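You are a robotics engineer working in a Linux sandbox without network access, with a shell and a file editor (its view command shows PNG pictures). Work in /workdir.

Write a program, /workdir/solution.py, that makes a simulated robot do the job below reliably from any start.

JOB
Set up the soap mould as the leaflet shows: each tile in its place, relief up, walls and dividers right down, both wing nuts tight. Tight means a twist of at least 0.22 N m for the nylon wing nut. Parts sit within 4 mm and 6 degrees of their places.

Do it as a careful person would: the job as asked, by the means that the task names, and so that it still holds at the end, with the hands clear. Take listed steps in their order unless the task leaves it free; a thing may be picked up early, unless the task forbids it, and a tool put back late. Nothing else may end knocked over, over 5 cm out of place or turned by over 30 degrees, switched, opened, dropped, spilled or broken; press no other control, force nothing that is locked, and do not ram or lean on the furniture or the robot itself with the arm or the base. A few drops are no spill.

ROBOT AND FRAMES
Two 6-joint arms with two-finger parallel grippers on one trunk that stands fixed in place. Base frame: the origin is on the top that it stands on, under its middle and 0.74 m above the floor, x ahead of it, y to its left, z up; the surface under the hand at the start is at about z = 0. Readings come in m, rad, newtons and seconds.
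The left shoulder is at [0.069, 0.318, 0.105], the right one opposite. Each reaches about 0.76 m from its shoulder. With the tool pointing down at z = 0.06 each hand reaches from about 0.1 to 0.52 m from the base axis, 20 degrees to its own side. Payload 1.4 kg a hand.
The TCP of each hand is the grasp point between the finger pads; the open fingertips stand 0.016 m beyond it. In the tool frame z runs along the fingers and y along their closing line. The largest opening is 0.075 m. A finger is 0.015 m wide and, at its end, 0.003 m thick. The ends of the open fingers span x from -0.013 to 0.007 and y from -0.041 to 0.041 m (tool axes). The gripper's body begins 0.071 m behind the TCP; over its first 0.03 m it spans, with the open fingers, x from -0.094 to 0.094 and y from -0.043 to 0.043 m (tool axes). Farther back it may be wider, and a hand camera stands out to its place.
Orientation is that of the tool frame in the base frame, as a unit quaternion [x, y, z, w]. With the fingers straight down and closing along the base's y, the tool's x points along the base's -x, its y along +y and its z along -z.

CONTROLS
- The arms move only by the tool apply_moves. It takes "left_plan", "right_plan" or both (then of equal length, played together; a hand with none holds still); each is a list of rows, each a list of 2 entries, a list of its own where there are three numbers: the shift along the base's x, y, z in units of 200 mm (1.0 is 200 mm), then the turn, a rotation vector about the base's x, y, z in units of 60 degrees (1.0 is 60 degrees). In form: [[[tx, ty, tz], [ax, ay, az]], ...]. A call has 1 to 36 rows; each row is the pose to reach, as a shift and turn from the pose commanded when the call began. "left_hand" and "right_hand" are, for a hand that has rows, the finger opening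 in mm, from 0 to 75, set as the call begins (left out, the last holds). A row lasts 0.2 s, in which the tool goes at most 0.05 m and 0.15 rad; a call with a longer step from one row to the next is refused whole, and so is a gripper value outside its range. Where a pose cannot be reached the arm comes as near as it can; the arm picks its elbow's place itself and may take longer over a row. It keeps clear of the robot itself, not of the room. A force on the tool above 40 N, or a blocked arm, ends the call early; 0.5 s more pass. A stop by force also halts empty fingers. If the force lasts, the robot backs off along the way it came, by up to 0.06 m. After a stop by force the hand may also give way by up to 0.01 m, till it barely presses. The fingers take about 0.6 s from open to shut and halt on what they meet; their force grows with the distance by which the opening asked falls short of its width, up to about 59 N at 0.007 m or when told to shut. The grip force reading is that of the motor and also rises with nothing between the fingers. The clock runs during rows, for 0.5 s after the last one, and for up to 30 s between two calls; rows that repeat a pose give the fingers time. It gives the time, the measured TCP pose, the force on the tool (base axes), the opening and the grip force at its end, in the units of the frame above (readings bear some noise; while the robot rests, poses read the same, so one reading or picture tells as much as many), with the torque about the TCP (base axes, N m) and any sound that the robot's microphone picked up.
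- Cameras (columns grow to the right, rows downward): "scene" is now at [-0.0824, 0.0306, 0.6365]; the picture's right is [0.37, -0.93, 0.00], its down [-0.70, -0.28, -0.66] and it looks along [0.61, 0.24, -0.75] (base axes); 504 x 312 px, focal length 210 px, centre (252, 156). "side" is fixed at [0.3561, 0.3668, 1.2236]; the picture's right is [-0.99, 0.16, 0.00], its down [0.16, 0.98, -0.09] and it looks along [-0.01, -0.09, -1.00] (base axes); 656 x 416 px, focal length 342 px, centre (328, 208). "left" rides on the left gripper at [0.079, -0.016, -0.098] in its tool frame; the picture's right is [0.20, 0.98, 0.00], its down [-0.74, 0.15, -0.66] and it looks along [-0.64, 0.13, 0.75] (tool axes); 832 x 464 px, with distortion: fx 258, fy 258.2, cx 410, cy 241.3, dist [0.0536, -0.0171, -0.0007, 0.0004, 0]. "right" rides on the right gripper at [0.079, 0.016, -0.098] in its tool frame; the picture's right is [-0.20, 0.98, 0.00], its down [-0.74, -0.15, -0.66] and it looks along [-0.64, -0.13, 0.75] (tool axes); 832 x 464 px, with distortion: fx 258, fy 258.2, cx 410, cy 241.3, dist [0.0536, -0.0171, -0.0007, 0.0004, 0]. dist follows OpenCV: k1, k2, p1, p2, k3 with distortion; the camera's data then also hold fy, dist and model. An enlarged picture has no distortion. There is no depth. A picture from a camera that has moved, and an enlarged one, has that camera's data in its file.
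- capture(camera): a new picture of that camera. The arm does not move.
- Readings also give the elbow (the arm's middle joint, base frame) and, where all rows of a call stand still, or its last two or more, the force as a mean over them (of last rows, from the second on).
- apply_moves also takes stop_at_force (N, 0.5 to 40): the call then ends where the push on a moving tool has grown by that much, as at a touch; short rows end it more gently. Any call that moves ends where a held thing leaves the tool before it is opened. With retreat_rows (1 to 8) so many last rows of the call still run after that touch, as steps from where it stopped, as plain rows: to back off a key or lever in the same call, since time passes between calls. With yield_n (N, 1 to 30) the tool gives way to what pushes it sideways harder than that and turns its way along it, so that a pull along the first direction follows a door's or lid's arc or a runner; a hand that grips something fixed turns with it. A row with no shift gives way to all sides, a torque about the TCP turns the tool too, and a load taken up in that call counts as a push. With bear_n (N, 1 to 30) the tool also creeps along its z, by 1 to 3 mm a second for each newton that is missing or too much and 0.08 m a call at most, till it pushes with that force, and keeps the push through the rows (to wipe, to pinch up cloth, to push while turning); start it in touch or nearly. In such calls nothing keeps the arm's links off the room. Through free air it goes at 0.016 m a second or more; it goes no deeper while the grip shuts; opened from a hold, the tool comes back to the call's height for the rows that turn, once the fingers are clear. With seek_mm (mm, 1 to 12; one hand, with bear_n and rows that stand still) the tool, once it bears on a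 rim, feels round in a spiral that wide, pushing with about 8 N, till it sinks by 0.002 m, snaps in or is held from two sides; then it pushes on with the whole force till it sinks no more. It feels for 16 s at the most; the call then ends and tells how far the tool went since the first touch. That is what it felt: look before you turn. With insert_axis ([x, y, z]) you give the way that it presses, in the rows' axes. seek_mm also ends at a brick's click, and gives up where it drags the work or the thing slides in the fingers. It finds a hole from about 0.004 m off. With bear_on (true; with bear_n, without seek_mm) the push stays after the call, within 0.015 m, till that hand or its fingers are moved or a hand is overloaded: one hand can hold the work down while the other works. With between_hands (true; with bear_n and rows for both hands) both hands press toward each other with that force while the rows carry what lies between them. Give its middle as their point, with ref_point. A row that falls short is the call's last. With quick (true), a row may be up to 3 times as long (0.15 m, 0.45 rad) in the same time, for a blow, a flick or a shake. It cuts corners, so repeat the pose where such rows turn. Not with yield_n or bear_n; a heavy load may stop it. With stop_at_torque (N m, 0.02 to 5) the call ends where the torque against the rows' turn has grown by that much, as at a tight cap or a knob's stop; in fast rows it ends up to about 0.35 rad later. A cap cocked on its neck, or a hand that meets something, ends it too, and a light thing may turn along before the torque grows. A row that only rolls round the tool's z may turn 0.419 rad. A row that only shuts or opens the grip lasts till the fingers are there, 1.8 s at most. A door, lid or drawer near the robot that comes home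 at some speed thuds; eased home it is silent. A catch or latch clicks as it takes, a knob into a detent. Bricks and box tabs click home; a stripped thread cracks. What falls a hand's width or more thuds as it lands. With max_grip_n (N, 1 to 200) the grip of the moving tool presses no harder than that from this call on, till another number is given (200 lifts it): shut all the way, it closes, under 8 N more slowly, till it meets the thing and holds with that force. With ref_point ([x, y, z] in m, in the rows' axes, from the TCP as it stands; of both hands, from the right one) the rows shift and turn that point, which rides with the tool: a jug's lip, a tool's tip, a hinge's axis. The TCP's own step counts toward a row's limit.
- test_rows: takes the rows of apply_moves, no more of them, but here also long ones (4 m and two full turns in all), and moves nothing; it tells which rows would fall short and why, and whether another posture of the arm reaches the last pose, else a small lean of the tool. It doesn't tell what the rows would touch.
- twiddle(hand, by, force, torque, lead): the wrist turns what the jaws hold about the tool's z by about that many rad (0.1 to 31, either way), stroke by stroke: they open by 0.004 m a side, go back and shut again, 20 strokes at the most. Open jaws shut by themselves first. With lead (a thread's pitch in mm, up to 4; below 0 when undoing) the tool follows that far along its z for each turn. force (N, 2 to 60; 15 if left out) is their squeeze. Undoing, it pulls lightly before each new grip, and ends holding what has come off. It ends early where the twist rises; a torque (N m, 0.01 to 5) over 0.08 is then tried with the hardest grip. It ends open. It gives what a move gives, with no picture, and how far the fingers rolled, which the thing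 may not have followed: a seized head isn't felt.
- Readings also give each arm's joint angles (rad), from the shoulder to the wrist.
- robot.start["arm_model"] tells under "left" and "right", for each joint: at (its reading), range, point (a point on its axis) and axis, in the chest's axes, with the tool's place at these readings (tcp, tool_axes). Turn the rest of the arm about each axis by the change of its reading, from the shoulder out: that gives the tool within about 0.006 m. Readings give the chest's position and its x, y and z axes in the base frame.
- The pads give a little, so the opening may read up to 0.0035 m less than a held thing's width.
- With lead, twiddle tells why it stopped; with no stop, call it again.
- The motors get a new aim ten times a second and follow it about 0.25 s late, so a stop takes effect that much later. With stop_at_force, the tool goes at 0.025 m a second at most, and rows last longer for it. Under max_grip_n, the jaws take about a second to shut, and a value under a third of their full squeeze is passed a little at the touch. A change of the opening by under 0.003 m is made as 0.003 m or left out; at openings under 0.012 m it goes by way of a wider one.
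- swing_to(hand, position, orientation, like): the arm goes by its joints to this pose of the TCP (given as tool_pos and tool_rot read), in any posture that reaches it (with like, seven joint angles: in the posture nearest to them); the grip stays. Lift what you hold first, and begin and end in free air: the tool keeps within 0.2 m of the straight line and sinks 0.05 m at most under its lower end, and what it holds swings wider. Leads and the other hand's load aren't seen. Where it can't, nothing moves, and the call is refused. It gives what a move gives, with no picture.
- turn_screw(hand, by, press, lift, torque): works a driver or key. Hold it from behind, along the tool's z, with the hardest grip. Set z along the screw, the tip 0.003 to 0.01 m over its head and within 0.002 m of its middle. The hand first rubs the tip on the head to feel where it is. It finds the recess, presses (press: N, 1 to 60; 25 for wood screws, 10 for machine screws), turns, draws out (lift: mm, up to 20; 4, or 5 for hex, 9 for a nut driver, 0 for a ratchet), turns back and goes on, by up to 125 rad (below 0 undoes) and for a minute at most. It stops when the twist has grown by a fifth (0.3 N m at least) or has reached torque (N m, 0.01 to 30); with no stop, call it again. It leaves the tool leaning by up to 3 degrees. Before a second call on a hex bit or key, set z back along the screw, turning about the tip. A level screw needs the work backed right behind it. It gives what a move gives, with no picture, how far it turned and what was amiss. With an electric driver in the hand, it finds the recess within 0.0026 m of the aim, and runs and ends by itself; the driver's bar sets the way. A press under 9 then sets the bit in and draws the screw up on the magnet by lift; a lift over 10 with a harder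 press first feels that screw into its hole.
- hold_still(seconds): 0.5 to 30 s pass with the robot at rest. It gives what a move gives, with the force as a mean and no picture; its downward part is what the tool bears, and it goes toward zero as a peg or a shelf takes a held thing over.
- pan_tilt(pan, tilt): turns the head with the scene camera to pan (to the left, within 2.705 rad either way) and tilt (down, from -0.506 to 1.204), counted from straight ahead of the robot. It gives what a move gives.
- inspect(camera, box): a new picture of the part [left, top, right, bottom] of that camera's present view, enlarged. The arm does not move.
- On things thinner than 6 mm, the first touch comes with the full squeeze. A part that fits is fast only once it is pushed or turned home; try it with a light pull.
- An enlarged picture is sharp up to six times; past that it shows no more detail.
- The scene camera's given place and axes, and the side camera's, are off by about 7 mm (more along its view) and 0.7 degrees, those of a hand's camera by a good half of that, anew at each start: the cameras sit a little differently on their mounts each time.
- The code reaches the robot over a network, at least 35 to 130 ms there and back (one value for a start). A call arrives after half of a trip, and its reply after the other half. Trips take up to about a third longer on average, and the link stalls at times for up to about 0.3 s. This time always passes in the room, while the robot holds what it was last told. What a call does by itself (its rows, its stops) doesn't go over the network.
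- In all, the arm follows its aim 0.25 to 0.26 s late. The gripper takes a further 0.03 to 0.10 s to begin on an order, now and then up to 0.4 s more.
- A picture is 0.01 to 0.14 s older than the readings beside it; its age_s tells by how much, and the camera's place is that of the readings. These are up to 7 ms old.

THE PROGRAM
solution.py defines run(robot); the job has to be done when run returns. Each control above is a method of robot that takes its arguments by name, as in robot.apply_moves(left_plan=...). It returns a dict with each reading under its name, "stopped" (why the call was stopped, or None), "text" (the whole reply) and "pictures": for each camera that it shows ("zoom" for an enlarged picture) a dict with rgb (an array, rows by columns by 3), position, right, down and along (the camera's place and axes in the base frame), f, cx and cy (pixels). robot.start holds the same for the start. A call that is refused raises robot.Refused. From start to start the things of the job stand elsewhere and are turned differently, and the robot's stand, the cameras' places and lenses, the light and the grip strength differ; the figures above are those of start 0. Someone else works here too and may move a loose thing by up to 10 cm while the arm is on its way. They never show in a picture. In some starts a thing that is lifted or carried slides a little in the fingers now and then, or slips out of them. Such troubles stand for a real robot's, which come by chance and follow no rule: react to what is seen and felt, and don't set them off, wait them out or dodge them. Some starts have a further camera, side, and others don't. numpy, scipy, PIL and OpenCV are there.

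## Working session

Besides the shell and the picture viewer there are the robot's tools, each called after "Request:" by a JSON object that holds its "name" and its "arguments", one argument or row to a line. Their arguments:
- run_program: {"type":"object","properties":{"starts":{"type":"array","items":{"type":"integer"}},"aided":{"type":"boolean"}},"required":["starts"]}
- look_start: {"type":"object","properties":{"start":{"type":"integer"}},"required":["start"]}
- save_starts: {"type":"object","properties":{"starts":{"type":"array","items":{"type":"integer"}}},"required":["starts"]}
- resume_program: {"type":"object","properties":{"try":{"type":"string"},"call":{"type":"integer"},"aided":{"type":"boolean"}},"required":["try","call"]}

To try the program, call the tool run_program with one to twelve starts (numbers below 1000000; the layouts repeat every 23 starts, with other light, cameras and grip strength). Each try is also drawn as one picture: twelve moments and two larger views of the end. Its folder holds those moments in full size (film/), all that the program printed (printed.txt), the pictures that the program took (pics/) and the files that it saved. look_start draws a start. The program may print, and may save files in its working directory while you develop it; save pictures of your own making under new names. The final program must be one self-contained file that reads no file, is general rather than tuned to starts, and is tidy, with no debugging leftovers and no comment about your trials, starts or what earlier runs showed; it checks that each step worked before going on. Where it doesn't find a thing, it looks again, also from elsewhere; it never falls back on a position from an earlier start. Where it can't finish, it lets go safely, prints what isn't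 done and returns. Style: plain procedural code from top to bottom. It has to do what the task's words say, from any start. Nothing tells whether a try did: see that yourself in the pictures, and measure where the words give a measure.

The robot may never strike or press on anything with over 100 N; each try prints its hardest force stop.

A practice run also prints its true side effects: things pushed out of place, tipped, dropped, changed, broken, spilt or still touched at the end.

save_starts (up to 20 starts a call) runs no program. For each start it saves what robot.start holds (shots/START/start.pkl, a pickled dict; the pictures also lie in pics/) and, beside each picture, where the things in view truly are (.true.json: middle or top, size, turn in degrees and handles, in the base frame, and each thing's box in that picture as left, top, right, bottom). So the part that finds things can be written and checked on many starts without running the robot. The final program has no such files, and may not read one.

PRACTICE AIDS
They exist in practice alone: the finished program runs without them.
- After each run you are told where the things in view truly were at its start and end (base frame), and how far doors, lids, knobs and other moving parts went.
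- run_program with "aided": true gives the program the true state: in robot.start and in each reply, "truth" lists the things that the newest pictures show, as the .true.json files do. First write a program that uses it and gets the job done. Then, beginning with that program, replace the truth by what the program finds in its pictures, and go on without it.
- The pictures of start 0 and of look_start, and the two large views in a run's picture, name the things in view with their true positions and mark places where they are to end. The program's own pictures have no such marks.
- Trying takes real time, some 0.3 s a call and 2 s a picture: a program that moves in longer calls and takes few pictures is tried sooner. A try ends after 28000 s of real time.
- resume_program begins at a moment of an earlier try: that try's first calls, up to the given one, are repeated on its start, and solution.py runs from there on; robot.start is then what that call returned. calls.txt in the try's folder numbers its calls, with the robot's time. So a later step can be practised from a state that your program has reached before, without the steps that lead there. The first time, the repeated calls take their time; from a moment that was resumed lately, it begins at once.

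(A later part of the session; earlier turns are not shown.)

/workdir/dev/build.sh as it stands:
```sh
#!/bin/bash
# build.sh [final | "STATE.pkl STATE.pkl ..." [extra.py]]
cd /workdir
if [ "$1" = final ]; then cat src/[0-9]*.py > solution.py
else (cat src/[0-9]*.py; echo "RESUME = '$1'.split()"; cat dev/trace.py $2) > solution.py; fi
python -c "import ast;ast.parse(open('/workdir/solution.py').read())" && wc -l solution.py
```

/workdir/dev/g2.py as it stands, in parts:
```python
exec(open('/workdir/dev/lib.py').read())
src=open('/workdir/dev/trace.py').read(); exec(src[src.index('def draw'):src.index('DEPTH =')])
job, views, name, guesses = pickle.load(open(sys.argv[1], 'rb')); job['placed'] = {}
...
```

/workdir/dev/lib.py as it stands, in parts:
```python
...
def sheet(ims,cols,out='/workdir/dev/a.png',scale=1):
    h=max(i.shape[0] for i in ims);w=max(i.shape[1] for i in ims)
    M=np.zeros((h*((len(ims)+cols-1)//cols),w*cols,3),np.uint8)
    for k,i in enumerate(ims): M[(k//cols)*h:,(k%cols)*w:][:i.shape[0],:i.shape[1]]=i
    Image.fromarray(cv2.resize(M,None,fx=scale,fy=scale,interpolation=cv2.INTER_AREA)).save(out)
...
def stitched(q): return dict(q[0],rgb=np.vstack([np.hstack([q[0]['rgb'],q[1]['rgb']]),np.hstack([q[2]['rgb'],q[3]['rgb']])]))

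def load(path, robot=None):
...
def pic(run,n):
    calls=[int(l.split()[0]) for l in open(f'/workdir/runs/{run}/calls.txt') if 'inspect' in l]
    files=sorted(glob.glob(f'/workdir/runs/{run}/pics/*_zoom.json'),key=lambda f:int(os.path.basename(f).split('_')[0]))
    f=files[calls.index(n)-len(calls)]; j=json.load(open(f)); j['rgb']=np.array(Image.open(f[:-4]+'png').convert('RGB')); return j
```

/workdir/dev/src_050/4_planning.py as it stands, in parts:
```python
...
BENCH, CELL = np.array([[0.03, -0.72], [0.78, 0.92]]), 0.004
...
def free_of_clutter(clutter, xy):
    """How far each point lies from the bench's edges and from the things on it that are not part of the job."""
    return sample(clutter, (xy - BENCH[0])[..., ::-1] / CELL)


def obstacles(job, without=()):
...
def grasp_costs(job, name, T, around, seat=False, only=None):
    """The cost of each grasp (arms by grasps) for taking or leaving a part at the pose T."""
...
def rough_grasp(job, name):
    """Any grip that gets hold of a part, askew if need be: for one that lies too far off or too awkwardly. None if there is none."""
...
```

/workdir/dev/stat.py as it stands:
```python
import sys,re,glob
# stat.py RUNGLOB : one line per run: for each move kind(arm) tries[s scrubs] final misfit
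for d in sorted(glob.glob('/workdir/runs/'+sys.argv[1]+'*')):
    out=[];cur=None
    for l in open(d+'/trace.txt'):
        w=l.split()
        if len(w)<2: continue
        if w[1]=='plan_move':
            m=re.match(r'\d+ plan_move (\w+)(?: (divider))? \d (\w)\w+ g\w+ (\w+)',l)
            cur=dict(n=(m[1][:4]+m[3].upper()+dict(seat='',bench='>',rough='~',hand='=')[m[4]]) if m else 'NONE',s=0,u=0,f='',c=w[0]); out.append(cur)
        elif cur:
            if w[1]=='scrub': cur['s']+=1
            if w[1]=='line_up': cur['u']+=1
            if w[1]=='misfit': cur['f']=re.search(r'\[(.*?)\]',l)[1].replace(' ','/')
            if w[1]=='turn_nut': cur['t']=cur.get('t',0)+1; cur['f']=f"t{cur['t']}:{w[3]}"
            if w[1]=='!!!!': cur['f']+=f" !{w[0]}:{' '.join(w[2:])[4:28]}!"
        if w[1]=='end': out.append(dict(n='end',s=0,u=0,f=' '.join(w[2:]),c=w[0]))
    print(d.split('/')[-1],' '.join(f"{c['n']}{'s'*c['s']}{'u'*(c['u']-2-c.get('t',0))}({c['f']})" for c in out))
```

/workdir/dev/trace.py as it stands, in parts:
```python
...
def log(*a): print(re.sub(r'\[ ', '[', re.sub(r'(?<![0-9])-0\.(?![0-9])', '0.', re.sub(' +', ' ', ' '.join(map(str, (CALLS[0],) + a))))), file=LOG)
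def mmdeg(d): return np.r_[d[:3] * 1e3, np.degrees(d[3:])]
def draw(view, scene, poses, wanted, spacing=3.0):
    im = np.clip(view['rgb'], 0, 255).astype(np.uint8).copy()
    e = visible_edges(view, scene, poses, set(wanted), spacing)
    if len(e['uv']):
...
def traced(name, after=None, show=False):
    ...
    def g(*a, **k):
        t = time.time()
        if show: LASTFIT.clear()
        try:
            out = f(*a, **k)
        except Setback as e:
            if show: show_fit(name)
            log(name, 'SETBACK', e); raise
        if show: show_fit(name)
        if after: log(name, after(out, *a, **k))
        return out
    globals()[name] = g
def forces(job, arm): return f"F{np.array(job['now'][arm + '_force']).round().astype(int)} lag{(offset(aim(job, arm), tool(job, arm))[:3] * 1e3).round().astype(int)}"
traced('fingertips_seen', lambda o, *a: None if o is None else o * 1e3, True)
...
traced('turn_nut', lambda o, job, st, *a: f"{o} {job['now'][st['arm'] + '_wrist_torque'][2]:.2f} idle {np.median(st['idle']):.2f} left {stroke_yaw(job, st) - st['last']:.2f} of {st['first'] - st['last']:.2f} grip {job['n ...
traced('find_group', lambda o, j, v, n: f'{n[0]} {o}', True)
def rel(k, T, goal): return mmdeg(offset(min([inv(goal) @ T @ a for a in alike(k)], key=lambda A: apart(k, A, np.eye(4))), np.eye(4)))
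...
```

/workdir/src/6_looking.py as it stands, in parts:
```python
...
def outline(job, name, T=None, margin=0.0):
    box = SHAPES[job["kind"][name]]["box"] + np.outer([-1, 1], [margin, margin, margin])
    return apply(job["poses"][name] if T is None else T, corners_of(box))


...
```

Request:
{"name": "run_program", "arguments": {
  "starts": [102,103,105,106,107,108]
}}

```text
start 102: the program ran to its end; ended at 30 s after 27 calls; force stops 0; side effects: none; picture: runs/051_start102/film.png
truly, at the start (base frame, m): mould base middle [0.273, 0.107, 0.047], turned -48.0 degrees; flower tile middle [0.38, -0.132, 0.007], turned -134.0 degrees; sun tile middle [0.533, -0.169, 0.007], turned -3.0 degrees; leaf tile middle [0.443, -0.289, 0.007], turned 149.0 degrees; leaf tile middle [0.491, -0.072, 0.007], turned 29.0 degrees; sun tile middle [0.299, -0.257, 0.007], turned -14.0 degrees; flower tile middle [0.561, -0.287, 0.007], turned -88.0 degrees; long divider middle [0.356, 0.416, 0.03], turned 6.0 degrees; side wall middle [0.406, 0.318, 0.025], turned -3.0 degrees; end block middle [0.195, -0.123, 0.025], turned 119.0 degrees; short divider middle [0.282, 0.457, 0.03], turned 6.0 degrees; clamp cleat middle [0.098, 0.494, 0.012], turned 129.0 degrees; side wall middle [0.367, 0.361, 0.025], turned 2.0 degrees; end block middle [0.24, -0.381, 0.025], turned 146.0 degrees; short divider middle [0.421, 0.471, 0.03], turned 6.0 degrees; clamp cleat middle [0.454, 0.574, 0.012], turned -96.0 degrees
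truly, at the end (base frame, m): mould base middle [0.273, 0.107, 0.047], turned -48.0 degrees; flower tile middle [0.38, -0.132, 0.007], turned -134.0 degrees; sun tile middle [0.533, -0.169, 0.007], turned -3.0 degrees; leaf tile middle [0.443, -0.289, 0.007], turned 149.0 degrees; leaf tile middle [0.491, -0.072, 0.007], turned 29.0 degrees; sun tile middle [0.299, -0.257, 0.007], turned -14.0 degrees; flower tile middle [0.561, -0.287, 0.007], turned -88.0 degrees; long divider middle [0.356, 0.416, 0.03], turned 6.0 degrees; side wall middle [0.406, 0.318, 0.025], turned -3.0 degrees; end block middle [0.195, -0.123, 0.025], turned 119.0 degrees; short divider middle [0.282, 0.457, 0.03], turned 6.0 degrees; clamp cleat middle [0.098, 0.494, 0.012], turned 129.0 degrees; side wall middle [0.367, 0.361, 0.025], turned 2.0 degrees; end block middle [0.24, -0.381, 0.025], turned 146.0 degrees; short divider middle [0.421, 0.471, 0.03], turned 6.0 degrees; clamp cleat middle [0.454, 0.574, 0.012], turned -96.0 degrees
            ~~~~~^^^^^^^^^^^^^^
TypeError: <lambda>() takes 4 positional arguments but 5 were given

start 103: the program ran to its end; ended at 28 s after 27 calls; force stops 0; side effects: none; picture: runs/051_start103/film.png
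truly, at the start (base frame, m): mould base middle [0.337, 0.031, 0.047], turned 68.0 degrees; flower tile middle [0.301, -0.223, 0.007], turned -26.0 degrees; sun tile middle [0.69, -0.255, 0.007], turned 13.0 degrees; leaf tile middle [0.42, -0.379, 0.007], turned 134.0 degrees; leaf tile middle [0.515, -0.202, 0.007], turned 175.0 degrees; sun tile middle [0.418, -0.252, 0.007], turned 8.0 degrees; flower tile middle [0.525, -0.423, 0.007], turned -174.0 degrees; long divider middle [0.429, 0.342, 0.03], turned 20.0 degrees; side wall middle [0.347, 0.226, 0.025], turned -1.0 degrees; end block middle [0.238, -0.374, 0.025], turned 86.0 degrees; short divider middle [0.347, 0.364, 0.03], turned 20.0 degrees; clamp cleat middle [0.187, 0.414, 0.012], turned 180.0 degrees; side wall middle [0.38, 0.27, 0.025], turned 0.0 degrees; end block middle [0.416, -0.532, 0.025], turned 92.0 degrees; short divider middle [0.479, 0.411, 0.03], turned 20.0 degrees; clamp cleat middle [0.463, 0.501, 0.012], turned -82.0 degrees
truly, at the end (base frame, m): mould base middle [0.337, 0.031, 0.047], turned 68.0 degrees; flower tile middle [0.301, -0.223, 0.007], turned -26.0 degrees; sun tile middle [0.69, -0.255, 0.007], turned 13.0 degrees; leaf tile middle [0.42, -0.379, 0.007], turned 134.0 degrees; leaf tile middle [0.515, -0.202, 0.007], turned 175.0 degrees; sun tile middle [0.418, -0.252, 0.007], turned 8.0 degrees; flower tile middle [0.525, -0.423, 0.007], turned -174.0 degrees; long divider middle [0.429, 0.342, 0.03], turned 20.0 degrees; side wall middle [0.347, 0.226, 0.025], turned -1.0 degrees; end block middle [0.238, -0.374, 0.025], turned 86.0 degrees; short divider middle [0.347, 0.364, 0.03], turned 20.0 degrees; clamp cleat middle [0.187, 0.414, 0.012],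 turned 180.0 degrees; side wall middle [0.38, 0.27, 0.025], turned 0.0 degrees; end block middle [0.416, -0.532, 0.025], turned 92.0 degrees; short divider middle [0.479, 0.411, 0.03], turned 20.0 degrees; clamp cleat middle [0.463, 0.501, 0.012], turned -82.0 degrees
            ~~~~~^^^^^^^^^^^^^^
TypeError: <lambda>() takes 4 positional arguments but 5 were given

start 105: the program ran to its end; ended at 29 s after 27 calls; force stops 0; side effects: none; picture: runs/051_start105/film.png
truly, at the start (base frame, m): mould base middle [0.278, 0.202, 0.047], turned -89.0 degrees; flower tile middle [0.439, 0.049, 0.007], turned -132.0 degrees; sun tile middle [0.642, -0.026, 0.007], turned -164.0 degrees; leaf tile middle [0.411, -0.143, 0.007], turned -27.0 degrees; leaf tile middle [0.505, -0.031, 0.007], turned -1.0 degrees; sun tile middle [0.399, -0.042, 0.007], turned -3.0 degrees; flower tile middle [0.543, -0.183, 0.007], turned 105.0 degrees; long divider middle [0.395, 0.519, 0.03], turned -5.0 degrees; side wall middle [0.407, 0.407, 0.025], turned -172.0 degrees; end block middle [0.387, -0.266, 0.025], turned -10.0 degrees; short divider middle [0.329, 0.574, 0.03], turned -5.0 degrees; clamp cleat middle [0.251, 0.727, 0.012], turned 137.0 degrees; side wall middle [0.389, 0.461, 0.025], turned 1.0 degrees; end block middle [0.283, -0.075, 0.025], turned -146.0 degrees; short divider middle [0.469, 0.561, 0.03], turned -5.0 degrees; clamp cleat middle [0.425, 0.692, 0.012], turned 17.0 degrees
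truly, at the end (base frame, m): mould base middle [0.278, 0.202, 0.047], turned -89.0 degrees; flower tile middle [0.439, 0.049, 0.007], turned -132.0 degrees; sun tile middle [0.642, -0.026, 0.007], turned -164.0 degrees; leaf tile middle [0.411, -0.143, 0.007], turned -27.0 degrees; leaf tile middle [0.505, -0.031, 0.007], turned -1.0 degrees; sun tile middle [0.399, -0.042, 0.007], turned -3.0 degrees; flower tile middle [0.543, -0.183, 0.007], turned 105.0 degrees; long divider middle [0.395, 0.519, 0.03], turned -5.0 degrees; side wall middle [0.407, 0.407, 0.025], turned -172.0 degrees; end block middle [0.387, -0.266, 0.025], turned -10.0 degrees; short divider middle [0.329, 0.574, 0.03], turned -5.0 degrees; clamp cleat middle [0.251, 0.727, 0.012], turned 137.0 degrees; side wall middle [0.389, 0.461, 0.025], turned 1.0 degrees; end block middle [0.283, -0.075, 0.025], turned -146.0 degrees; short divider middle [0.469, 0.561, 0.03], turned -5.0 degrees; clamp cleat middle [0.425, 0.692, 0.012], turned 17.0 degrees
            ~~~~~^^^^^^^^^^^^^^
TypeError: <lambda>() takes 4 positional arguments but 5 were given

start 106: the program ran to its end; ended at 29 s after 27 calls; force stops 0; side effects: none; picture: runs/051_start106/film.png
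truly, at the start (base frame, m): mould base middle [0.311, 0.025, 0.047], turned -99.0 degrees; flower tile middle [0.463, -0.116, 0.007], turned 0.0 degrees; sun tile middle [0.514, -0.316, 0.007], turned 137.0 degrees; leaf tile middle [0.303, -0.35, 0.007], turned 6.0 degrees; leaf tile middle [0.503, -0.188, 0.007], turned 10.0 degrees; sun tile middle [0.382, -0.291, 0.007], turned 82.0 degrees; flower tile middle [0.485, -0.416, 0.007], turned 61.0 degrees; long divider middle [0.329, 0.331, 0.03], turned 10.0 degrees; side wall middle [0.335, 0.226, 0.025], turned -5.0 degrees; end block middle [0.313, -0.518, 0.025], turned -180.0 degrees; short divider middle [0.252, 0.367, 0.03], turned 10.0 degrees; clamp cleat middle [0.241, 0.529, 0.012], turned -38.0 degrees; side wall middle [0.38, 0.27, 0.025], turned 0.0 degrees; end block middle [0.197, -0.315, 0.025], turned 90.0 degrees; short divider middle [0.39, 0.39, 0.03], turned 10.0 degrees; clamp cleat middle [0.477, 0.507, 0.012], turned -47.0 degrees
truly, at the end (base frame, m): mould base middle [0.311, 0.025, 0.047], turned -99.0 degrees; flower tile middle [0.463, -0.116, 0.007], turned 0.0 degrees; sun tile middle [0.514, -0.316, 0.007], turned 137.0 degrees; leaf tile middle [0.303, -0.35, 0.007], turned 6.0 degrees; leaf tile middle [0.503, -0.188, 0.007], turned 10.0 degrees; sun tile middle [0.382, -0.291, 0.007], turned 82.0 degrees; flower tile middle [0.485, -0.416, 0.007], turned 61.0 degrees; long divider middle [0.329, 0.331, 0.03], turned 10.0 degrees; side wall middle [0.335, 0.226, 0.025], turned -5.0 degrees; end block middle [0.313, -0.518, 0.025], turned -180.0 degrees; short divider middle [0.252, 0.367, 0.03], turned 10.0 degrees; clamp cleat middle [0.241, 0.529, 0.012], turned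 -38.0 degrees; side wall middle [0.38, 0.27, 0.025], turned 0.0 degrees; end block middle [0.197, -0.315, 0.025], turned 90.0 degrees; short divider middle [0.39, 0.39, 0.03], turned 10.0 degrees; clamp cleat middle [0.477, 0.507, 0.012], turned -47.0 degrees
            ~~~~~^^^^^^^^^^^^^^
TypeError: <lambda>() takes 4 positional arguments but 5 were given

start 107: the program ran to its end; ended at 28 s after 27 calls; force stops 0; side effects: none; picture: runs/051_start107/film.png
truly, at the start (base frame, m): mould base middle [0.255, 0.103, 0.047], turned 164.0 degrees; flower tile middle [0.426, -0.07, 0.007], turned -135.0 degrees; sun tile middle [0.591, -0.213, 0.007], turned 2.0 degrees; leaf tile middle [0.236, -0.245, 0.007], turned 67.0 degrees; leaf tile middle [0.552, -0.128, 0.007], turned -35.0 degrees; sun tile middle [0.316, -0.192, 0.007], turned 99.0 degrees; flower tile middle [0.563, -0.306, 0.007], turned 150.0 degrees; long divider middle [0.371, 0.386, 0.03], turned -1.0 degrees; side wall middle [0.295, 0.276, 0.025], turned 2.0 degrees; end block middle [0.292, -0.073, 0.025], turned -118.0 degrees; short divider middle [0.302, 0.435, 0.03], turned -1.0 degrees; clamp cleat middle [0.275, 0.547, 0.012], turned 114.0 degrees; side wall middle [0.314, 0.332, 0.025], turned 0.0 degrees; end block middle [0.413, -0.383, 0.025], turned 127.0 degrees; short divider middle [0.442, 0.432, 0.03], turned -1.0 degrees; clamp cleat middle [0.471, 0.521, 0.012], turned -60.0 degrees
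truly, at the end (base frame, m): mould base middle [0.255, 0.103, 0.047], turned 164.0 degrees; flower tile middle [0.426, -0.07, 0.007], turned -135.0 degrees; sun tile middle [0.591, -0.213, 0.007], turned 2.0 degrees; leaf tile middle [0.236, -0.245, 0.007], turned 67.0 degrees; leaf tile middle [0.552, -0.128, 0.007], turned -35.0 degrees; sun tile middle [0.316, -0.192, 0.007], turned 99.0 degrees; flower tile middle [0.563, -0.306, 0.007], turned 150.0 degrees; long divider middle [0.371, 0.386, 0.03], turned -1.0 degrees; side wall middle [0.295, 0.276, 0.025], turned 2.0 degrees; end block middle [0.292, -0.073, 0.025], turned -118.0 degrees; short divider middle [0.302, 0.435, 0.03], turned -1.0 degrees; clamp cleat middle [0.275, 0.547, 0.012], turned 114.0 degrees; side wall middle [0.314, 0.332, 0.025], turned 0.0 degrees; end block middle [0.413, -0.383, 0.025], turned 127.0 degrees; short divider middle [0.442, 0.432, 0.03], turned -1.0 degrees; clamp cleat middle [0.471, 0.521, 0.012], turned -60.0 degrees
            ~~~~~^^^^^^^^^^^^^^
TypeError: <lambda>() takes 4 positional arguments but 5 were given

start 108: the program ran to its end; ended at 29 s after 27 calls; force stops 0; side effects: none; picture: runs/051_start108/film.png
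truly, at the start (base frame, m): mould base middle [0.279, 0.04, 0.047], turned 87.0 degrees; flower tile middle [0.425, -0.135, 0.007], turned -17.0 degrees; sun tile middle [0.475, -0.258, 0.007], turned 3.0 degrees; leaf tile middle [0.426, -0.346, 0.007], turned 8.0 degrees; leaf tile middle [0.521, -0.194, 0.007], turned -2.0 degrees; sun tile middle [0.379, -0.257, 0.007], turned 133.0 degrees; flower tile middle [0.616, -0.25, 0.007], turned 55.0 degrees; long divider middle [0.324, 0.316, 0.03], turned -2.0 degrees; side wall middle [0.362, 0.229, 0.025], turned -2.0 degrees; end block middle [0.21, -0.342, 0.025], turned -42.0 degrees; short divider middle [0.255, 0.366, 0.03], turned -2.0 degrees; clamp cleat middle [0.156, 0.447, 0.012], turned 93.0 degrees; side wall middle [0.364, 0.274, 0.025], turned 2.0 degrees; end block middle [0.408, -0.436, 0.025], turned -58.0 degrees; short divider middle [0.395, 0.362, 0.03], turned -2.0 degrees; clamp cleat middle [0.404, 0.575, 0.012], turned 73.0 degrees
truly, at the end (base frame, m): mould base middle [0.279, 0.04, 0.047], turned 87.0 degrees; flower tile middle [0.425, -0.135, 0.007], turned -17.0 degrees; sun tile middle [0.475, -0.258, 0.007], turned 3.0 degrees; leaf tile middle [0.426, -0.346, 0.007], turned 8.0 degrees; leaf tile middle [0.521, -0.194, 0.007], turned -2.0 degrees; sun tile middle [0.379, -0.257, 0.007], turned 133.0 degrees; flower tile middle [0.616, -0.25, 0.007], turned 55.0 degrees; long divider middle [0.324, 0.316, 0.03], turned -2.0 degrees; side wall middle [0.362, 0.229, 0.025], turned -2.0 degrees; end block middle [0.21, -0.342, 0.025], turned -42.0 degrees; short divider middle [0.255, 0.366, 0.03], turned -2.0 degrees; clamp cleat middle [0.156, 0.447, 0.012], turned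 93.0 degrees; side wall middle [0.364, 0.274, 0.025], turned 2.0 degrees; end block middle [0.408, -0.436, 0.025], turned -58.0 degrees; short divider middle [0.395, 0.362, 0.03], turned -2.0 degrees; clamp cleat middle [0.404, 0.575, 0.012], turned 73.0 degrees
            ~~~~~^^^^^^^^^^^^^^
TypeError: <lambda>() takes 4 positional arguments but 5 were given
```

```bash
cd /workdir; sed -i "s/traced('find_group', lambda o, j, v, n: /traced('find_group', lambda o, j, v, n, *a: /" dev/trace.py; python - <<'EOF'
import re
s=open('/workdir/dev/trace.py').read()
s=s.replace("        if after: log(name, after(out, *a, **k))\n","        try:\n            if after: log(name, after(out, *a, **k))\n        except Exception as e: log(name, 'trace error', e)\n")
open('/workdir/dev/trace.py','w').write(s)
EOF
dev/build.sh; tail -3 runs/051_start102/trace.txt; rm -rf runs/051_*/pics
```

```text
2678 solution.py
TypeError: <lambda>() takes 4 positional arguments but 5 were given

27 end real=70
```

Request:
{"name": "run_program", "arguments": {
  "starts": [102,103,105,106,107,108]
}}

```text
start 102: the program ran to its end; ended at 1653 s after 965 calls; force stops 0; side effects: none; picture: runs/052_start102/film.png
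truly, at the start (base frame, m): mould base middle [0.273, 0.107, 0.047], turned -48.0 degrees; flower tile middle [0.38, -0.132, 0.007], turned -134.0 degrees; sun tile middle [0.533, -0.169, 0.007], turned -3.0 degrees; leaf tile middle [0.443, -0.289, 0.007], turned 149.0 degrees; leaf tile middle [0.491, -0.072, 0.007], turned 29.0 degrees; sun tile middle [0.299, -0.257, 0.007], turned -14.0 degrees; flower tile middle [0.561, -0.287, 0.007], turned -88.0 degrees; long divider middle [0.356, 0.416, 0.03], turned 6.0 degrees; side wall middle [0.406, 0.318, 0.025], turned -3.0 degrees; end block middle [0.195, -0.123, 0.025], turned 119.0 degrees; short divider middle [0.282, 0.457, 0.03], turned 6.0 degrees; clamp cleat middle [0.098, 0.494, 0.012], turned 129.0 degrees; side wall middle [0.367, 0.361, 0.025], turned 2.0 degrees; end block middle [0.24, -0.381, 0.025], turned 146.0 degrees; short divider middle [0.421, 0.471, 0.03], turned 6.0 degrees; clamp cleat middle [0.454, 0.574, 0.012], turned -96.0 degrees
truly, at the end (base frame, m): mould base middle [0.274, 0.107, 0.047], turned -48.0 degrees; flower tile middle [0.206, 0.144, 0.025], turned 131.0 degrees; sun tile middle [0.294, 0.125, 0.025], turned 131.0 degrees; leaf tile middle [0.303, 0.035, 0.025], turned -48.0 degrees; leaf tile middle [0.245, 0.179, 0.025], turned 131.0 degrees; sun tile middle [0.254, 0.089, 0.025], turned -48.0 degrees; flower tile middle [0.342, 0.07, 0.025], turned -48.0 degrees; long divider middle [0.274, 0.107, 0.043], turned -48.0 degrees; side wall middle [0.23, 0.068, 0.043], turned 131.0 degrees; end block middle [0.192, 0.199, 0.043], turned 131.0 degrees; short divider middle [0.249, 0.134, 0.043], turned 42.0 degrees; clamp cleat middle [0.193, 0.199, 0.07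], turned 131.0 degrees; side wall middle [0.317, 0.146, 0.043], turned -49.0 degrees; end block middle [0.356, 0.014, 0.043], turned -48.0 degrees; short divider middle [0.298, 0.079, 0.043], turned 42.0 degrees; clamp cleat middle [0.355, 0.016, 0.07], turned -48.0 degrees
The mould is set up.

start 103: the program ran to its end; ended at 1648 s after 976 calls; force stops 0; side effects: none; picture: runs/052_start103/film.png
truly, at the start (base frame, m): mould base middle [0.337, 0.031, 0.047], turned 68.0 degrees; flower tile middle [0.301, -0.223, 0.007], turned -26.0 degrees; sun tile middle [0.69, -0.255, 0.007], turned 13.0 degrees; leaf tile middle [0.42, -0.379, 0.007], turned 134.0 degrees; leaf tile middle [0.515, -0.202, 0.007], turned 175.0 degrees; sun tile middle [0.418, -0.252, 0.007], turned 8.0 degrees; flower tile middle [0.525, -0.423, 0.007], turned -174.0 degrees; long divider middle [0.429, 0.342, 0.03], turned 20.0 degrees; side wall middle [0.347, 0.226, 0.025], turned -1.0 degrees; end block middle [0.238, -0.374, 0.025], turned 86.0 degrees; short divider middle [0.347, 0.364, 0.03], turned 20.0 degrees; clamp cleat middle [0.187, 0.414, 0.012], turned 180.0 degrees; side wall middle [0.38, 0.27, 0.025], turned 0.0 degrees; end block middle [0.416, -0.532, 0.025], turned 92.0 degrees; short divider middle [0.479, 0.411, 0.03], turned 20.0 degrees; clamp cleat middle [0.463, 0.501, 0.012], turned -82.0 degrees
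truly, at the end (base frame, m): mould base middle [0.337, 0.031, 0.047], turned 68.0 degrees; flower tile middle [0.334, -0.047, 0.025], turned 68.0 degrees; sun tile middle [0.361, 0.021, 0.025], turned -112.0 degrees; leaf tile middle [0.284, -0.027, 0.025], turned -112.0 degrees; leaf tile middle [0.388, 0.089, 0.025], turned -112.0 degrees; sun tile middle [0.312, 0.041, 0.025], turned 68.0 degrees; flower tile middle [0.34, 0.108, 0.025], turned -112.0 degrees; long divider middle [0.337, 0.031, 0.043], turned 68.0 degrees; side wall middle [0.283, 0.053, 0.043], turned 68.0 degrees; end block middle [0.291, -0.083, 0.043], turned -112.0 degrees; short divider middle [0.323, -0.003, 0.043], turned -23.0 degrees; clamp cleat middle [0.383, 0.144, 0.07], turned 67.0 degrees; side wall middle [0.391, 0.008, 0.043], turned -112.0 degrees; end block middle [0.383, 0.145, 0.043], turned 67.0 degrees; short divider middle [0.35, 0.064, 0.043], turned -22.0 degrees; clamp cleat middle [0.29, -0.083, 0.07], turned -112.0 degrees
The mould is set up.

start 105: the program ran to its end; ended at 1533 s after 878 calls; force stops 0; side effects: none; picture: runs/052_start105/film.png
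truly, at the start (base frame, m): mould base middle [0.278, 0.202, 0.047], turned -89.0 degrees; flower tile middle [0.439, 0.049, 0.007], turned -132.0 degrees; sun tile middle [0.642, -0.026, 0.007], turned -164.0 degrees; leaf tile middle [0.411, -0.143, 0.007], turned -27.0 degrees; leaf tile middle [0.505, -0.031, 0.007], turned -1.0 degrees; sun tile middle [0.399, -0.042, 0.007], turned -3.0 degrees; flower tile middle [0.543, -0.183, 0.007], turned 105.0 degrees; long divider middle [0.395, 0.519, 0.03], turned -5.0 degrees; side wall middle [0.407, 0.407, 0.025], turned -172.0 degrees; end block middle [0.387, -0.266, 0.025], turned -10.0 degrees; short divider middle [0.329, 0.574, 0.03], turned -5.0 degrees; clamp cleat middle [0.251, 0.727, 0.012], turned 137.0 degrees; side wall middle [0.389, 0.461, 0.025], turned 1.0 degrees; end block middle [0.283, -0.075, 0.025], turned -146.0 degrees; short divider middle [0.469, 0.561, 0.03], turned -5.0 degrees; clamp cleat middle [0.425, 0.692, 0.012], turned 17.0 degrees
truly, at the end (base frame, m): mould base middle [0.278, 0.203, 0.047], turned -90.0 degrees; flower tile middle [0.251, 0.275, 0.025], turned -90.0 degrees; sun tile middle [0.304, 0.203, 0.025], turned -90.0 degrees; leaf tile middle [0.251, 0.129, 0.025], turned 90.0 degrees; leaf tile middle [0.304, 0.276, 0.025], turned 90.0 degrees; sun tile middle [0.251, 0.202, 0.025], turned -90.0 degrees; flower tile middle [0.304, 0.13, 0.025], turned -90.0 degrees; long divider middle [0.278, 0.202, 0.043], turned -90.0 degrees; side wall middle [0.219, 0.202, 0.043], turned 90.0 degrees; end block middle [0.277, 0.325, 0.043], turned 91.0 degrees; short divider middle [0.278, 0.165, 0.043], turned 0.0 degrees; clamp cleat middle [0.277, 0.326, 0.07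], turned 89.0 degrees; side wall middle [0.336, 0.203, 0.043], turned -90.0 degrees; end block middle [0.279, 0.08, 0.043], turned -89.0 degrees; short divider middle [0.278, 0.239, 0.043], turned 1.0 degrees; clamp cleat middle [0.278, 0.079, 0.07], turned -90.0 degrees
The mould is set up.

start 106: the program ran to its end; ended at 1229 s after 808 calls; force stops 0; side effects: none; picture: runs/052_start106/film.png
truly, at the start (base frame, m): mould base middle [0.311, 0.025, 0.047], turned -99.0 degrees; flower tile middle [0.463, -0.116, 0.007], turned 0.0 degrees; sun tile middle [0.514, -0.316, 0.007], turned 137.0 degrees; leaf tile middle [0.303, -0.35, 0.007], turned 6.0 degrees; leaf tile middle [0.503, -0.188, 0.007], turned 10.0 degrees; sun tile middle [0.382, -0.291, 0.007], turned 82.0 degrees; flower tile middle [0.485, -0.416, 0.007], turned 61.0 degrees; long divider middle [0.329, 0.331, 0.03], turned 10.0 degrees; side wall middle [0.335, 0.226, 0.025], turned -5.0 degrees; end block middle [0.313, -0.518, 0.025], turned -180.0 degrees; short divider middle [0.252, 0.367, 0.03], turned 10.0 degrees; clamp cleat middle [0.241, 0.529, 0.012], turned -38.0 degrees; side wall middle [0.38, 0.27, 0.025], turned 0.0 degrees; end block middle [0.197, -0.315, 0.025], turned 90.0 degrees; short divider middle [0.39, 0.39, 0.03], turned 10.0 degrees; clamp cleat middle [0.477, 0.507, 0.012], turned -47.0 degrees
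truly, at the end (base frame, m): mould base middle [0.311, 0.025, 0.047], turned -99.0 degrees; flower tile middle [0.296, 0.101, 0.025], turned 81.0 degrees; sun tile middle [0.337, 0.021, 0.025], turned -99.0 degrees; leaf tile middle [0.273, -0.043, 0.025], turned 81.0 degrees; leaf tile middle [0.349, 0.093, 0.025], turned 81.0 degrees; sun tile middle [0.284, 0.029, 0.025], turned -99.0 degrees; flower tile middle [0.326, -0.051, 0.025], turned -99.0 degrees; long divider middle [0.31, 0.024, 0.043], turned -99.0 degrees; side wall middle [0.253, 0.034, 0.043], turned 81.0 degrees; end block middle [0.291, -0.097, 0.043], turned -99.0 degrees; short divider middle [0.316, 0.06, 0.043], turned -9.0 degrees; clamp cleat middle [0.331, 0.145, 0.07], turned -99.0 degrees; side wall middle [0.368, 0.016, 0.043], turned -99.0 degrees; end block middle [0.331, 0.147, 0.043], turned 81.0 degrees; short divider middle [0.304, -0.011, 0.043], turned -9.0 degrees; clamp cleat middle [0.292, -0.096, 0.07], turned -99.0 degrees
Setback: no way is found to take the next part
Setback: no way is found to take the next part
Setback: no way is found to take the next part
Setback: no way is found to take the next part
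Setback: no way is found to take the next part
Setback: no way is found to take the next part
Setback: no way is found to take the next part
Setback: no way is found to take the next part
Setback: no way is found to take the next part
Setback: no way is found to take the next part
Setback: no way is found to take the next part
Setback: no way is found to take the next part
Setback: no way is found to take the next part
Setback: no way is found to take the next part
Not done: nut 2 is not in place

start 107: the program ran to its end; ended at 1557 s after 894 calls; force stops 0; side effects: none; picture: runs/052_start107/film.png
truly, at the start (base frame, m): mould base middle [0.255, 0.103, 0.047], turned 164.0 degrees; flower tile middle [0.426, -0.07, 0.007], turned -135.0 degrees; sun tile middle [0.591, -0.213, 0.007], turned 2.0 degrees; leaf tile middle [0.236, -0.245, 0.007], turned 67.0 degrees; leaf tile middle [0.552, -0.128, 0.007], turned -35.0 degrees; sun tile middle [0.316, -0.192, 0.007], turned 99.0 degrees; flower tile middle [0.563, -0.306, 0.007], turned 150.0 degrees; long divider middle [0.371, 0.386, 0.03], turned -1.0 degrees; side wall middle [0.295, 0.276, 0.025], turned 2.0 degrees; end block middle [0.292, -0.073, 0.025], turned -118.0 degrees; short divider middle [0.302, 0.435, 0.03], turned -1.0 degrees; clamp cleat middle [0.275, 0.547, 0.012], turned 114.0 degrees; side wall middle [0.314, 0.332, 0.025], turned 0.0 degrees; end block middle [0.413, -0.383, 0.025], turned 127.0 degrees; short divider middle [0.442, 0.432, 0.03], turned -1.0 degrees; clamp cleat middle [0.471, 0.521, 0.012], turned -60.0 degrees
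truly, at the end (base frame, m): mould base middle [0.255, 0.103, 0.047], turned 164.0 degrees; flower tile middle [0.177, 0.098, 0.025], turned 164.0 degrees; sun tile middle [0.262, 0.129, 0.025], turned -16.0 degrees; leaf tile middle [0.318, 0.057, 0.025], turned 164.0 degrees; leaf tile middle [0.192, 0.149, 0.025], turned 164.0 degrees; sun tile middle [0.247, 0.077, 0.025], turned 164.0 degrees; flower tile middle [0.332, 0.108, 0.025], turned 164.0 degrees; long divider middle [0.255, 0.102, 0.043], turned -16.0 degrees; side wall middle [0.271, 0.16, 0.043], turned -16.0 degrees; end block middle [0.373, 0.068, 0.043], turned -15.0 degrees; short divider middle [0.29, 0.092, 0.043], turned 74.0 degrees; clamp cleat middle [0.138, 0.138, 0.07], turned -20.0 degrees; side wall middle [0.239, 0.047, 0.043], turned 163.0 degrees; end block middle [0.136, 0.138, 0.043], turned 163.0 degrees; short divider middle [0.219, 0.113, 0.043], turned -106.0 degrees; clamp cleat middle [0.372, 0.069, 0.07], turned 164.0 degrees
Setback: the sun is not where it was seen
The mould is set up.

start 108: the program ran to its end; ended at 1628 s after 927 calls; force stops 0; side effects: none; picture: runs/052_start108/film.png
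truly, at the start (base frame, m): mould base middle [0.279, 0.04, 0.047], turned 87.0 degrees; flower tile middle [0.425, -0.135, 0.007], turned -17.0 degrees; sun tile middle [0.475, -0.258, 0.007], turned 3.0 degrees; leaf tile middle [0.426, -0.346, 0.007], turned 8.0 degrees; leaf tile middle [0.521, -0.194, 0.007], turned -2.0 degrees; sun tile middle [0.379, -0.257, 0.007], turned 133.0 degrees; flower tile middle [0.616, -0.25, 0.007], turned 55.0 degrees; long divider middle [0.324, 0.316, 0.03], turned -2.0 degrees; side wall middle [0.362, 0.229, 0.025], turned -2.0 degrees; end block middle [0.21, -0.342, 0.025], turned -42.0 degrees; short divider middle [0.255, 0.366, 0.03], turned -2.0 degrees; clamp cleat middle [0.156, 0.447, 0.012], turned 93.0 degrees; side wall middle [0.364, 0.274, 0.025], turned 2.0 degrees; end block middle [0.408, -0.436, 0.025], turned -58.0 degrees; short divider middle [0.395, 0.362, 0.03], turned -2.0 degrees; clamp cleat middle [0.404, 0.575, 0.012], turned 73.0 degrees
truly, at the end (base frame, m): mould base middle [0.279, 0.039, 0.047], turned 87.0 degrees; flower tile middle [0.301, -0.036, 0.025], turned 86.0 degrees; sun tile middle [0.252, 0.041, 0.025], turned 87.0 degrees; leaf tile middle [0.248, -0.033, 0.025], turned 87.0 degrees; leaf tile middle [0.309, 0.111, 0.025], turned 87.0 degrees; sun tile middle [0.306, 0.037, 0.025], turned -93.0 degrees; flower tile middle [0.256, 0.113, 0.025], turned 87.0 degrees; long divider middle [0.278, 0.039, 0.043], turned -94.0 degrees; side wall middle [0.336, 0.035, 0.043], turned -94.0 degrees; end block middle [0.286, 0.161, 0.043], turned 86.0 degrees; short divider middle [0.276, 0.002, 0.043], turned -4.0 degrees; clamp cleat middle [0.285, 0.161, 0.07], turned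 87.0 degrees; side wall middle [0.22, 0.043, 0.043], turned 87.0 degrees; end block middle [0.271, -0.084, 0.043], turned -93.0 degrees; short divider middle [0.28, 0.075, 0.043], turned -3.0 degrees; clamp cleat middle [0.271, -0.083, 0.07], turned 85.0 degrees
Setback: the right hand meets something while lining up
The mould is set up.
```

```bash
cd /workdir; python dev/stat.py 052; grep -n 'survey\|best_guess\|!!!!' runs/052_start106/trace.txt | cut -c1-420 | head -24; tail -1 runs/052_*/trace.txt
```

```text
052_start102 sunR(0.5/0.1) leafR(0.3/0./) flowR(0.4/0.1) leafR(0.7/0.3) sunR(0.6/-0.1) flowR>() flowR(0.6/0.2) wallL(0.7/-0.3) wallL>() wallLs(0.7/0.1) blocL(0.9/0.1) blocRs(1.2/0.4) longL(1.8/-0.1) shorL() shorL(1.4/0.5) shorL(1.2/0.5) cleaL(0.5/-0.1) cleaL(1./0.4) nutLs(t13:0.40) nutL(t14:0.55) end(real=1522)
052_start103 flowR(0.4/0.3) sunR(0.6/0.2) leafR(0.4/0.2) flowR(0.5/0.2) leafR(0.6/0.3) sunR>() sunL(1.1/-0.2) wallLuuu(0.8/-0.5) wallLssu(2.5/2.3) blocRs(1.1/-0.6) blocR>() blocL(0.8/0.4) longL(0.6/-0.2) shorL(1.2/0.2) shorL(0.6/0.3) cleaL(1./0.4) cleaL(0.2/-0.2) nutR>() nutRsu(t14:0.49) nutR~() nutR~() nutR(t13:1.01) end(real=1526)
052_start105 flowL(0.4/0.1) leafR(0.4/0.2) sunL(0.5/0.3) leafL(1./0.2) sunR(0.8/0.5) flowR(0.3/0.4) wallL(0.6/-0.1) wallL(0.8/-0.2) blocL(0.9/0.3) blocR>() blocL(1.4/0.3) longL(1.4/-0.1) shorL(0.9/0.2) shorL(1.2/0.8) cleaL(0.8/-0.1) cleaL(0.8/1.2) nutL(t13:0.44) nutL>() nutR(t14:0.65) end(real=1389)
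052_start106 leafR(0.9/0.1) sunR(0.4/0.1) flowR(0.5/0.1) sunR(0.3/0.1) leafR(0.5/0.4) flowR(0.6/0.3) wallL(1.2/-0.3) wallL(0.4/-0.1) blocR(0.5/-0.1) blocR>() blocL(0.3/0.7) longL(1.5/-0.8) shorL(0.9/0.2) shorL(0.8/0.3) cleaL(0.9/0.9) cleaL(0.9/0.1) nutL>() nutR(t13:0.44) NONE( !676:ay is found to take the !) NONE( !688:ay is found to take the !) NONE( !698:ay is found to take the !) NONE( !708:ay is found to take the !) NONE( !718:ay is found to take the !) NONE( !728:ay is found to take the !) NONE( !738:ay is found to take the !) NONE( !748:ay is found to take the !) NONE( !758:ay is found to take the !) NONE( !768:ay is found to take the !) NONE( !778:ay is found to take the !) NONE( !788:ay is found to take the !) NONE( !798:ay is found to take the !) NONE( !808:ay is found to take the !) end(real=1157)
052_start107 sunR(0.9/-0.4) flowR(0.1/0./) leafR(0.5/0./) sunR(280.5/-18.1) sunR(0.5/0./) flowR(0.3/0.1) leafR() leafR() leafR(0.6/-0.2) wallL(0.6/0.4) wallL(0.5/0.1) blocR(1.6/0.7) blocR(0.9/0.4) longL(1.5/-0.2) shorL(0.8/0.6) shorL(1.4/1./) cleaL(1.1/-0.1) cleaL(1.3/0.6) nutL>() nutR(t13:0.51) nutL~() nutLs(t13:0.52) end(real=1389)
052_start108 flowR(0.6/0.3) sunR(0.6/0.3) leafR(0.4/0.2) sunR(0.4/0.1) leafR(0.6/0.3) flowR(44.5/80.6 !208:right hand meets somethi!) flowR(0.2/0.1) wallL(0.3/0./) wallL>() wallLs(0.8/-0.1) blocR(0.4/-0.5) blocR>() blocLs(0.7/-0.4) longL(0.8/-0.7) shorL(1.2/0.2) shorLsssuuu(0.9/0.4) cleaL(0.7/-0.4) cleaL(1.1/0./) nutR>() nutR(t13:0.45) nutL>() nutL(t13:1.00) end(real=1496)
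2:27 survey 4 views base:0.89[325 27 0]
9:27 survey 4 views leaf 1:0.96[515 -187 0] sun 1:0.94[394 -290 0] flower 1:0.96[497 -414 0] leaf 2:0.89[316 -348 0] sun 2:0.91[526 -314 0] flower 2:0.93[476 -114 0] wall 1:0.94[393 272 0] wall 2:0.87[348 228 0] block 1:0.94[209 -312 0] block 2:0.86[325 -516 0] long divider 1:0.80[342 335 5] short divider 1:0.86[405 395 5] short divider 2:0.85[266 371 5] cleat 1:0.95[490 509 0] cleat 2:0.94[255 532 0] nut 1:0.88[513 
450:676 !!!! no way is found to take the next part
456:688 survey 2 views 
459:688 !!!! no way is found to take the next part
465:698 survey 2 views 
468:698 !!!! no way is found to take the next part
474:708 survey 2 views 
477:708 !!!! no way is found to take the next part
483:718 survey 2 views 
486:718 !!!! no way is found to take the next part
492:728 survey 2 views 
495:728 !!!! no way is found to take the next part
501:738 survey 2 views 
504:738 !!!! no way is found to take the next part
510:748 survey 2 views 
513:748 !!!! no way is found to take the next part
519:758 survey 2 views 
522:758 !!!! no way is found to take the next part
528:768 survey 2 views 
531:768 !!!! no way is found to take the next part
537:778 survey 2 views 
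540:778 !!!! no way is found to take the next part
546:788 survey 2 views tail: option used in invalid context -- 1
```

View /workdir/runs/052_start106/film.png

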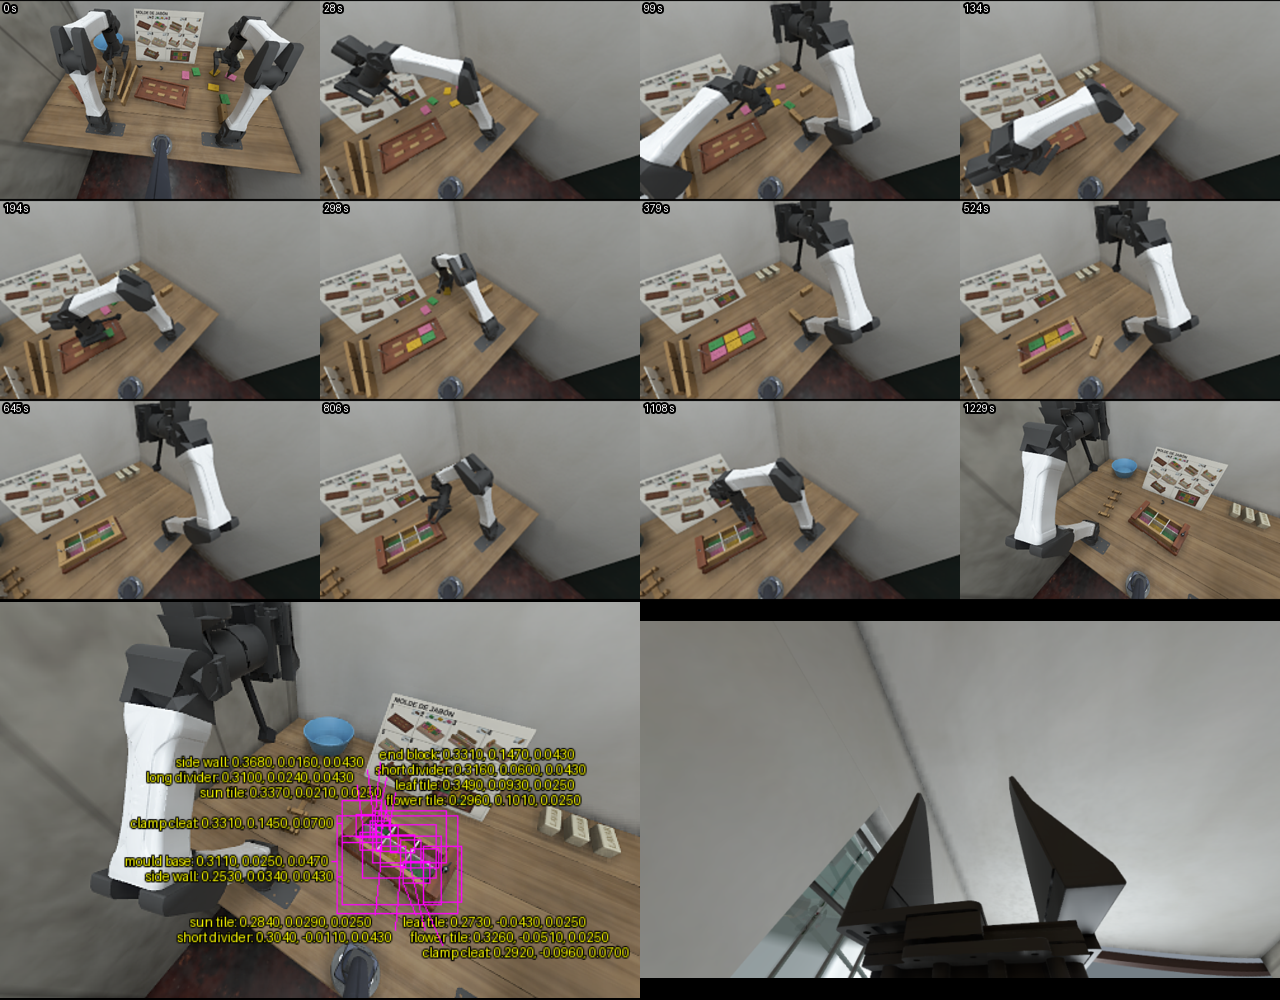

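```bash
cd /workdir; sed -n 9p runs/052_start106/trace.txt | cut -c400-; ls runs/052_start106/state* | tail -34 | head -8; cat > dev/q1.py <<'EOF'
exec(open('/workdir/dev/lib.py').read())
job=load(sys.argv[1]); name=sys.argv[2]; kind=job['kind'][name]
T=job['poses'][name]; print(T)
around=obstacles(job,[name])
print('clutter dist',free_of_clutter(job['clutter'],T[:2,3]))
tk=grasp_costs(job,name,T,around); print('taking',np.isfinite(tk).sum(1),tk.min(1))
tk2=grasp_costs(job,name,T,dict(blocks=around['blocks'])); print('no clutter',np.isfinite(tk2).sum(1),tk2.min(1))
tk3=grasp_costs(job,name,T,dict(blocks=[])); print('nothing',np.isfinite(tk3).sum(1),tk3.min(1))
print('rough',rough_grasp(job,name))
im=np.dstack([np.uint8(np.clip(job['clutter']*2000+128,0,255))]*3); im[job['clutter']<0,0]=200
for n,P in job['poses'].items():
    for p in outline(job,n): 
        i,j=((p[:2]-BENCH[0])/CELL).astype(int); im[i,j]=(0,0,255) if n!=name else (255,0,255)
sheet([im[::-1,::-1]],1,scale=3)
EOF
python dev/q1.py runs/052_start106/state_0676.pkl "nut 2"
```

```text
 0] nut 1:0.88[513 205 7] nut 2:0.77[102 205 7]
runs/052_start106/state_0075.pkl
runs/052_start106/state_0093.pkl
runs/052_start106/state_0112.pkl
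runs/052_start106/state_0136.pkl
runs/052_start106/state_0157.pkl
runs/052_start106/state_0176.pkl
runs/052_start106/state_0198.pkl
runs/052_start106/state_0229.pkl
[[-0.71  0.21 -0.67  0.1 ]
 [-0.65  0.19  0.74  0.21]
 [ 0.29  0.96  0.    0.01]
 [ 0.    0.    0.    1.  ]]
clutter dist 0.48687506
taking [0 0] [inf inf]
no clutter [0 0] [inf inf]
nothing [7 4] [0.86 1.73]
rough None
```

```bash
cd /workdir; cat dev/s1.py; cat dev/s_all.sh; python - <<'EOF'
exec(open('/workdir/dev/lib.py').read())
run='052_start106'
calls=[int(l.split()[0]) for l in open(f'/workdir/runs/{run}/calls.txt') if 'inspect' in l]
print(calls[:17])
ims=[stitched([pic(run,c) for c in calls[k:k+4]])['rgb'] for k in (0,4,8,12)]
sheet(ims,2)
EOF
```

```text
exec(open('/workdir/dev/lib.py').read())
class Done(Exception): pass
class Fake:
    Refused=KeyError
    def __init__(s,run):
        s.run=run; n=int(run.split('start')[1]); s.start=pickle.load(open(f'/workdir/shots/{n%23}/start.pkl','rb'))
        for cam in ('scene','left','right'):
            f=f'/workdir/runs/{run}/pics/000_{cam}'
            if os.path.exists(f+'.json'): s.start['pictures'][cam]=dict(json.load(open(f+'.json')),rgb=np.array(Image.open(f+'.png').convert('RGB')))
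        s.ns=[int(l.split()[0]) for l in open(f'/workdir/runs/{run}/calls.txt') if 'inspect' in l][:16]; s.t=0
    def pan_tilt(s,pan,tilt): s.t+=1; return {'head pan, tilt':[pan,tilt],'time':s.t}
    def inspect(s,**k): return {'pictures':{'zoom':pic(s.run,s.ns.pop(0))}}
def travel(job,arm,q,jaws=None):
    job['out'].add(arm); T=forward(arm,q); job['command'][arm]=q
    job['now'][arm+'_tool_pos']=T[:3,3]; job['now'][arm+'_tool_rot']=Rotation.from_matrix(T[:3,:3]).as_quat()
def calibrate(job,views): job['views']=views
_survey=survey; M={}
def survey(job,names,views): o=_survey(job,names,views); M.update(o); return o
_fg=find_group; FG=[]
def find_group(*a): o=_fg(*a); FG.append(o); return o
def check(run):
    FG.clear()
    t=time.time(); job=begin(Fake(run)); M.clear(); prepare(job)
    truth=truth_of(int(run.split('start')[1])); bad=[]
    for n in parts(job)+['base']:
        k=job['kind'][n]
        if n not in job['poses']: bad.append(n+' MISSING')
        elif k!='nut':
            d=min(norm((apply(job['poses'][n],middle(k))-T[:3,3])[:2]) for kk,T in truth if kk==k)
            if d>0.025: bad.append(f"{n} WRONG {(job['poses'][n][:3,3]*1e3).astype(int)} {M[n]:.2f}")
    print(run,f"{time.time()-t:.0f}s",'div',np.array([M[n] for n in M if 'divider' in n]),np.array(FG),'least',[f"{n} {M[n]:.2f}" for n in sorted(M,key=M.get)[:2]],(np.array([job['walls'][1][2][1], job['walls'][0][3][1]])*1e3).astype(int),bad,flush=True)
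    return job
if __name__=='__main__':
    for run in sys.argv[1:]: check(run)
cd /workdir
(python dev/s1.py 045_start97 044_start88 044_start69 044_start70 044_start72 044_start76 044_start81 045_start101 045_start52 > /tmp/a.txt 2>&1 &) ; python dev/s1.py 045_start54 045_start94 045_start96 034_start51 034_start55 034_start56 034_start57 034_start60 013_start25 2>&1 | tail -12; sleep 20; cat /tmp/a.txt
[6, 7, 8, 9, 11, 12, 13, 14, 17, 18, 19, 20, 24, 25, 26, 27, 29]
```

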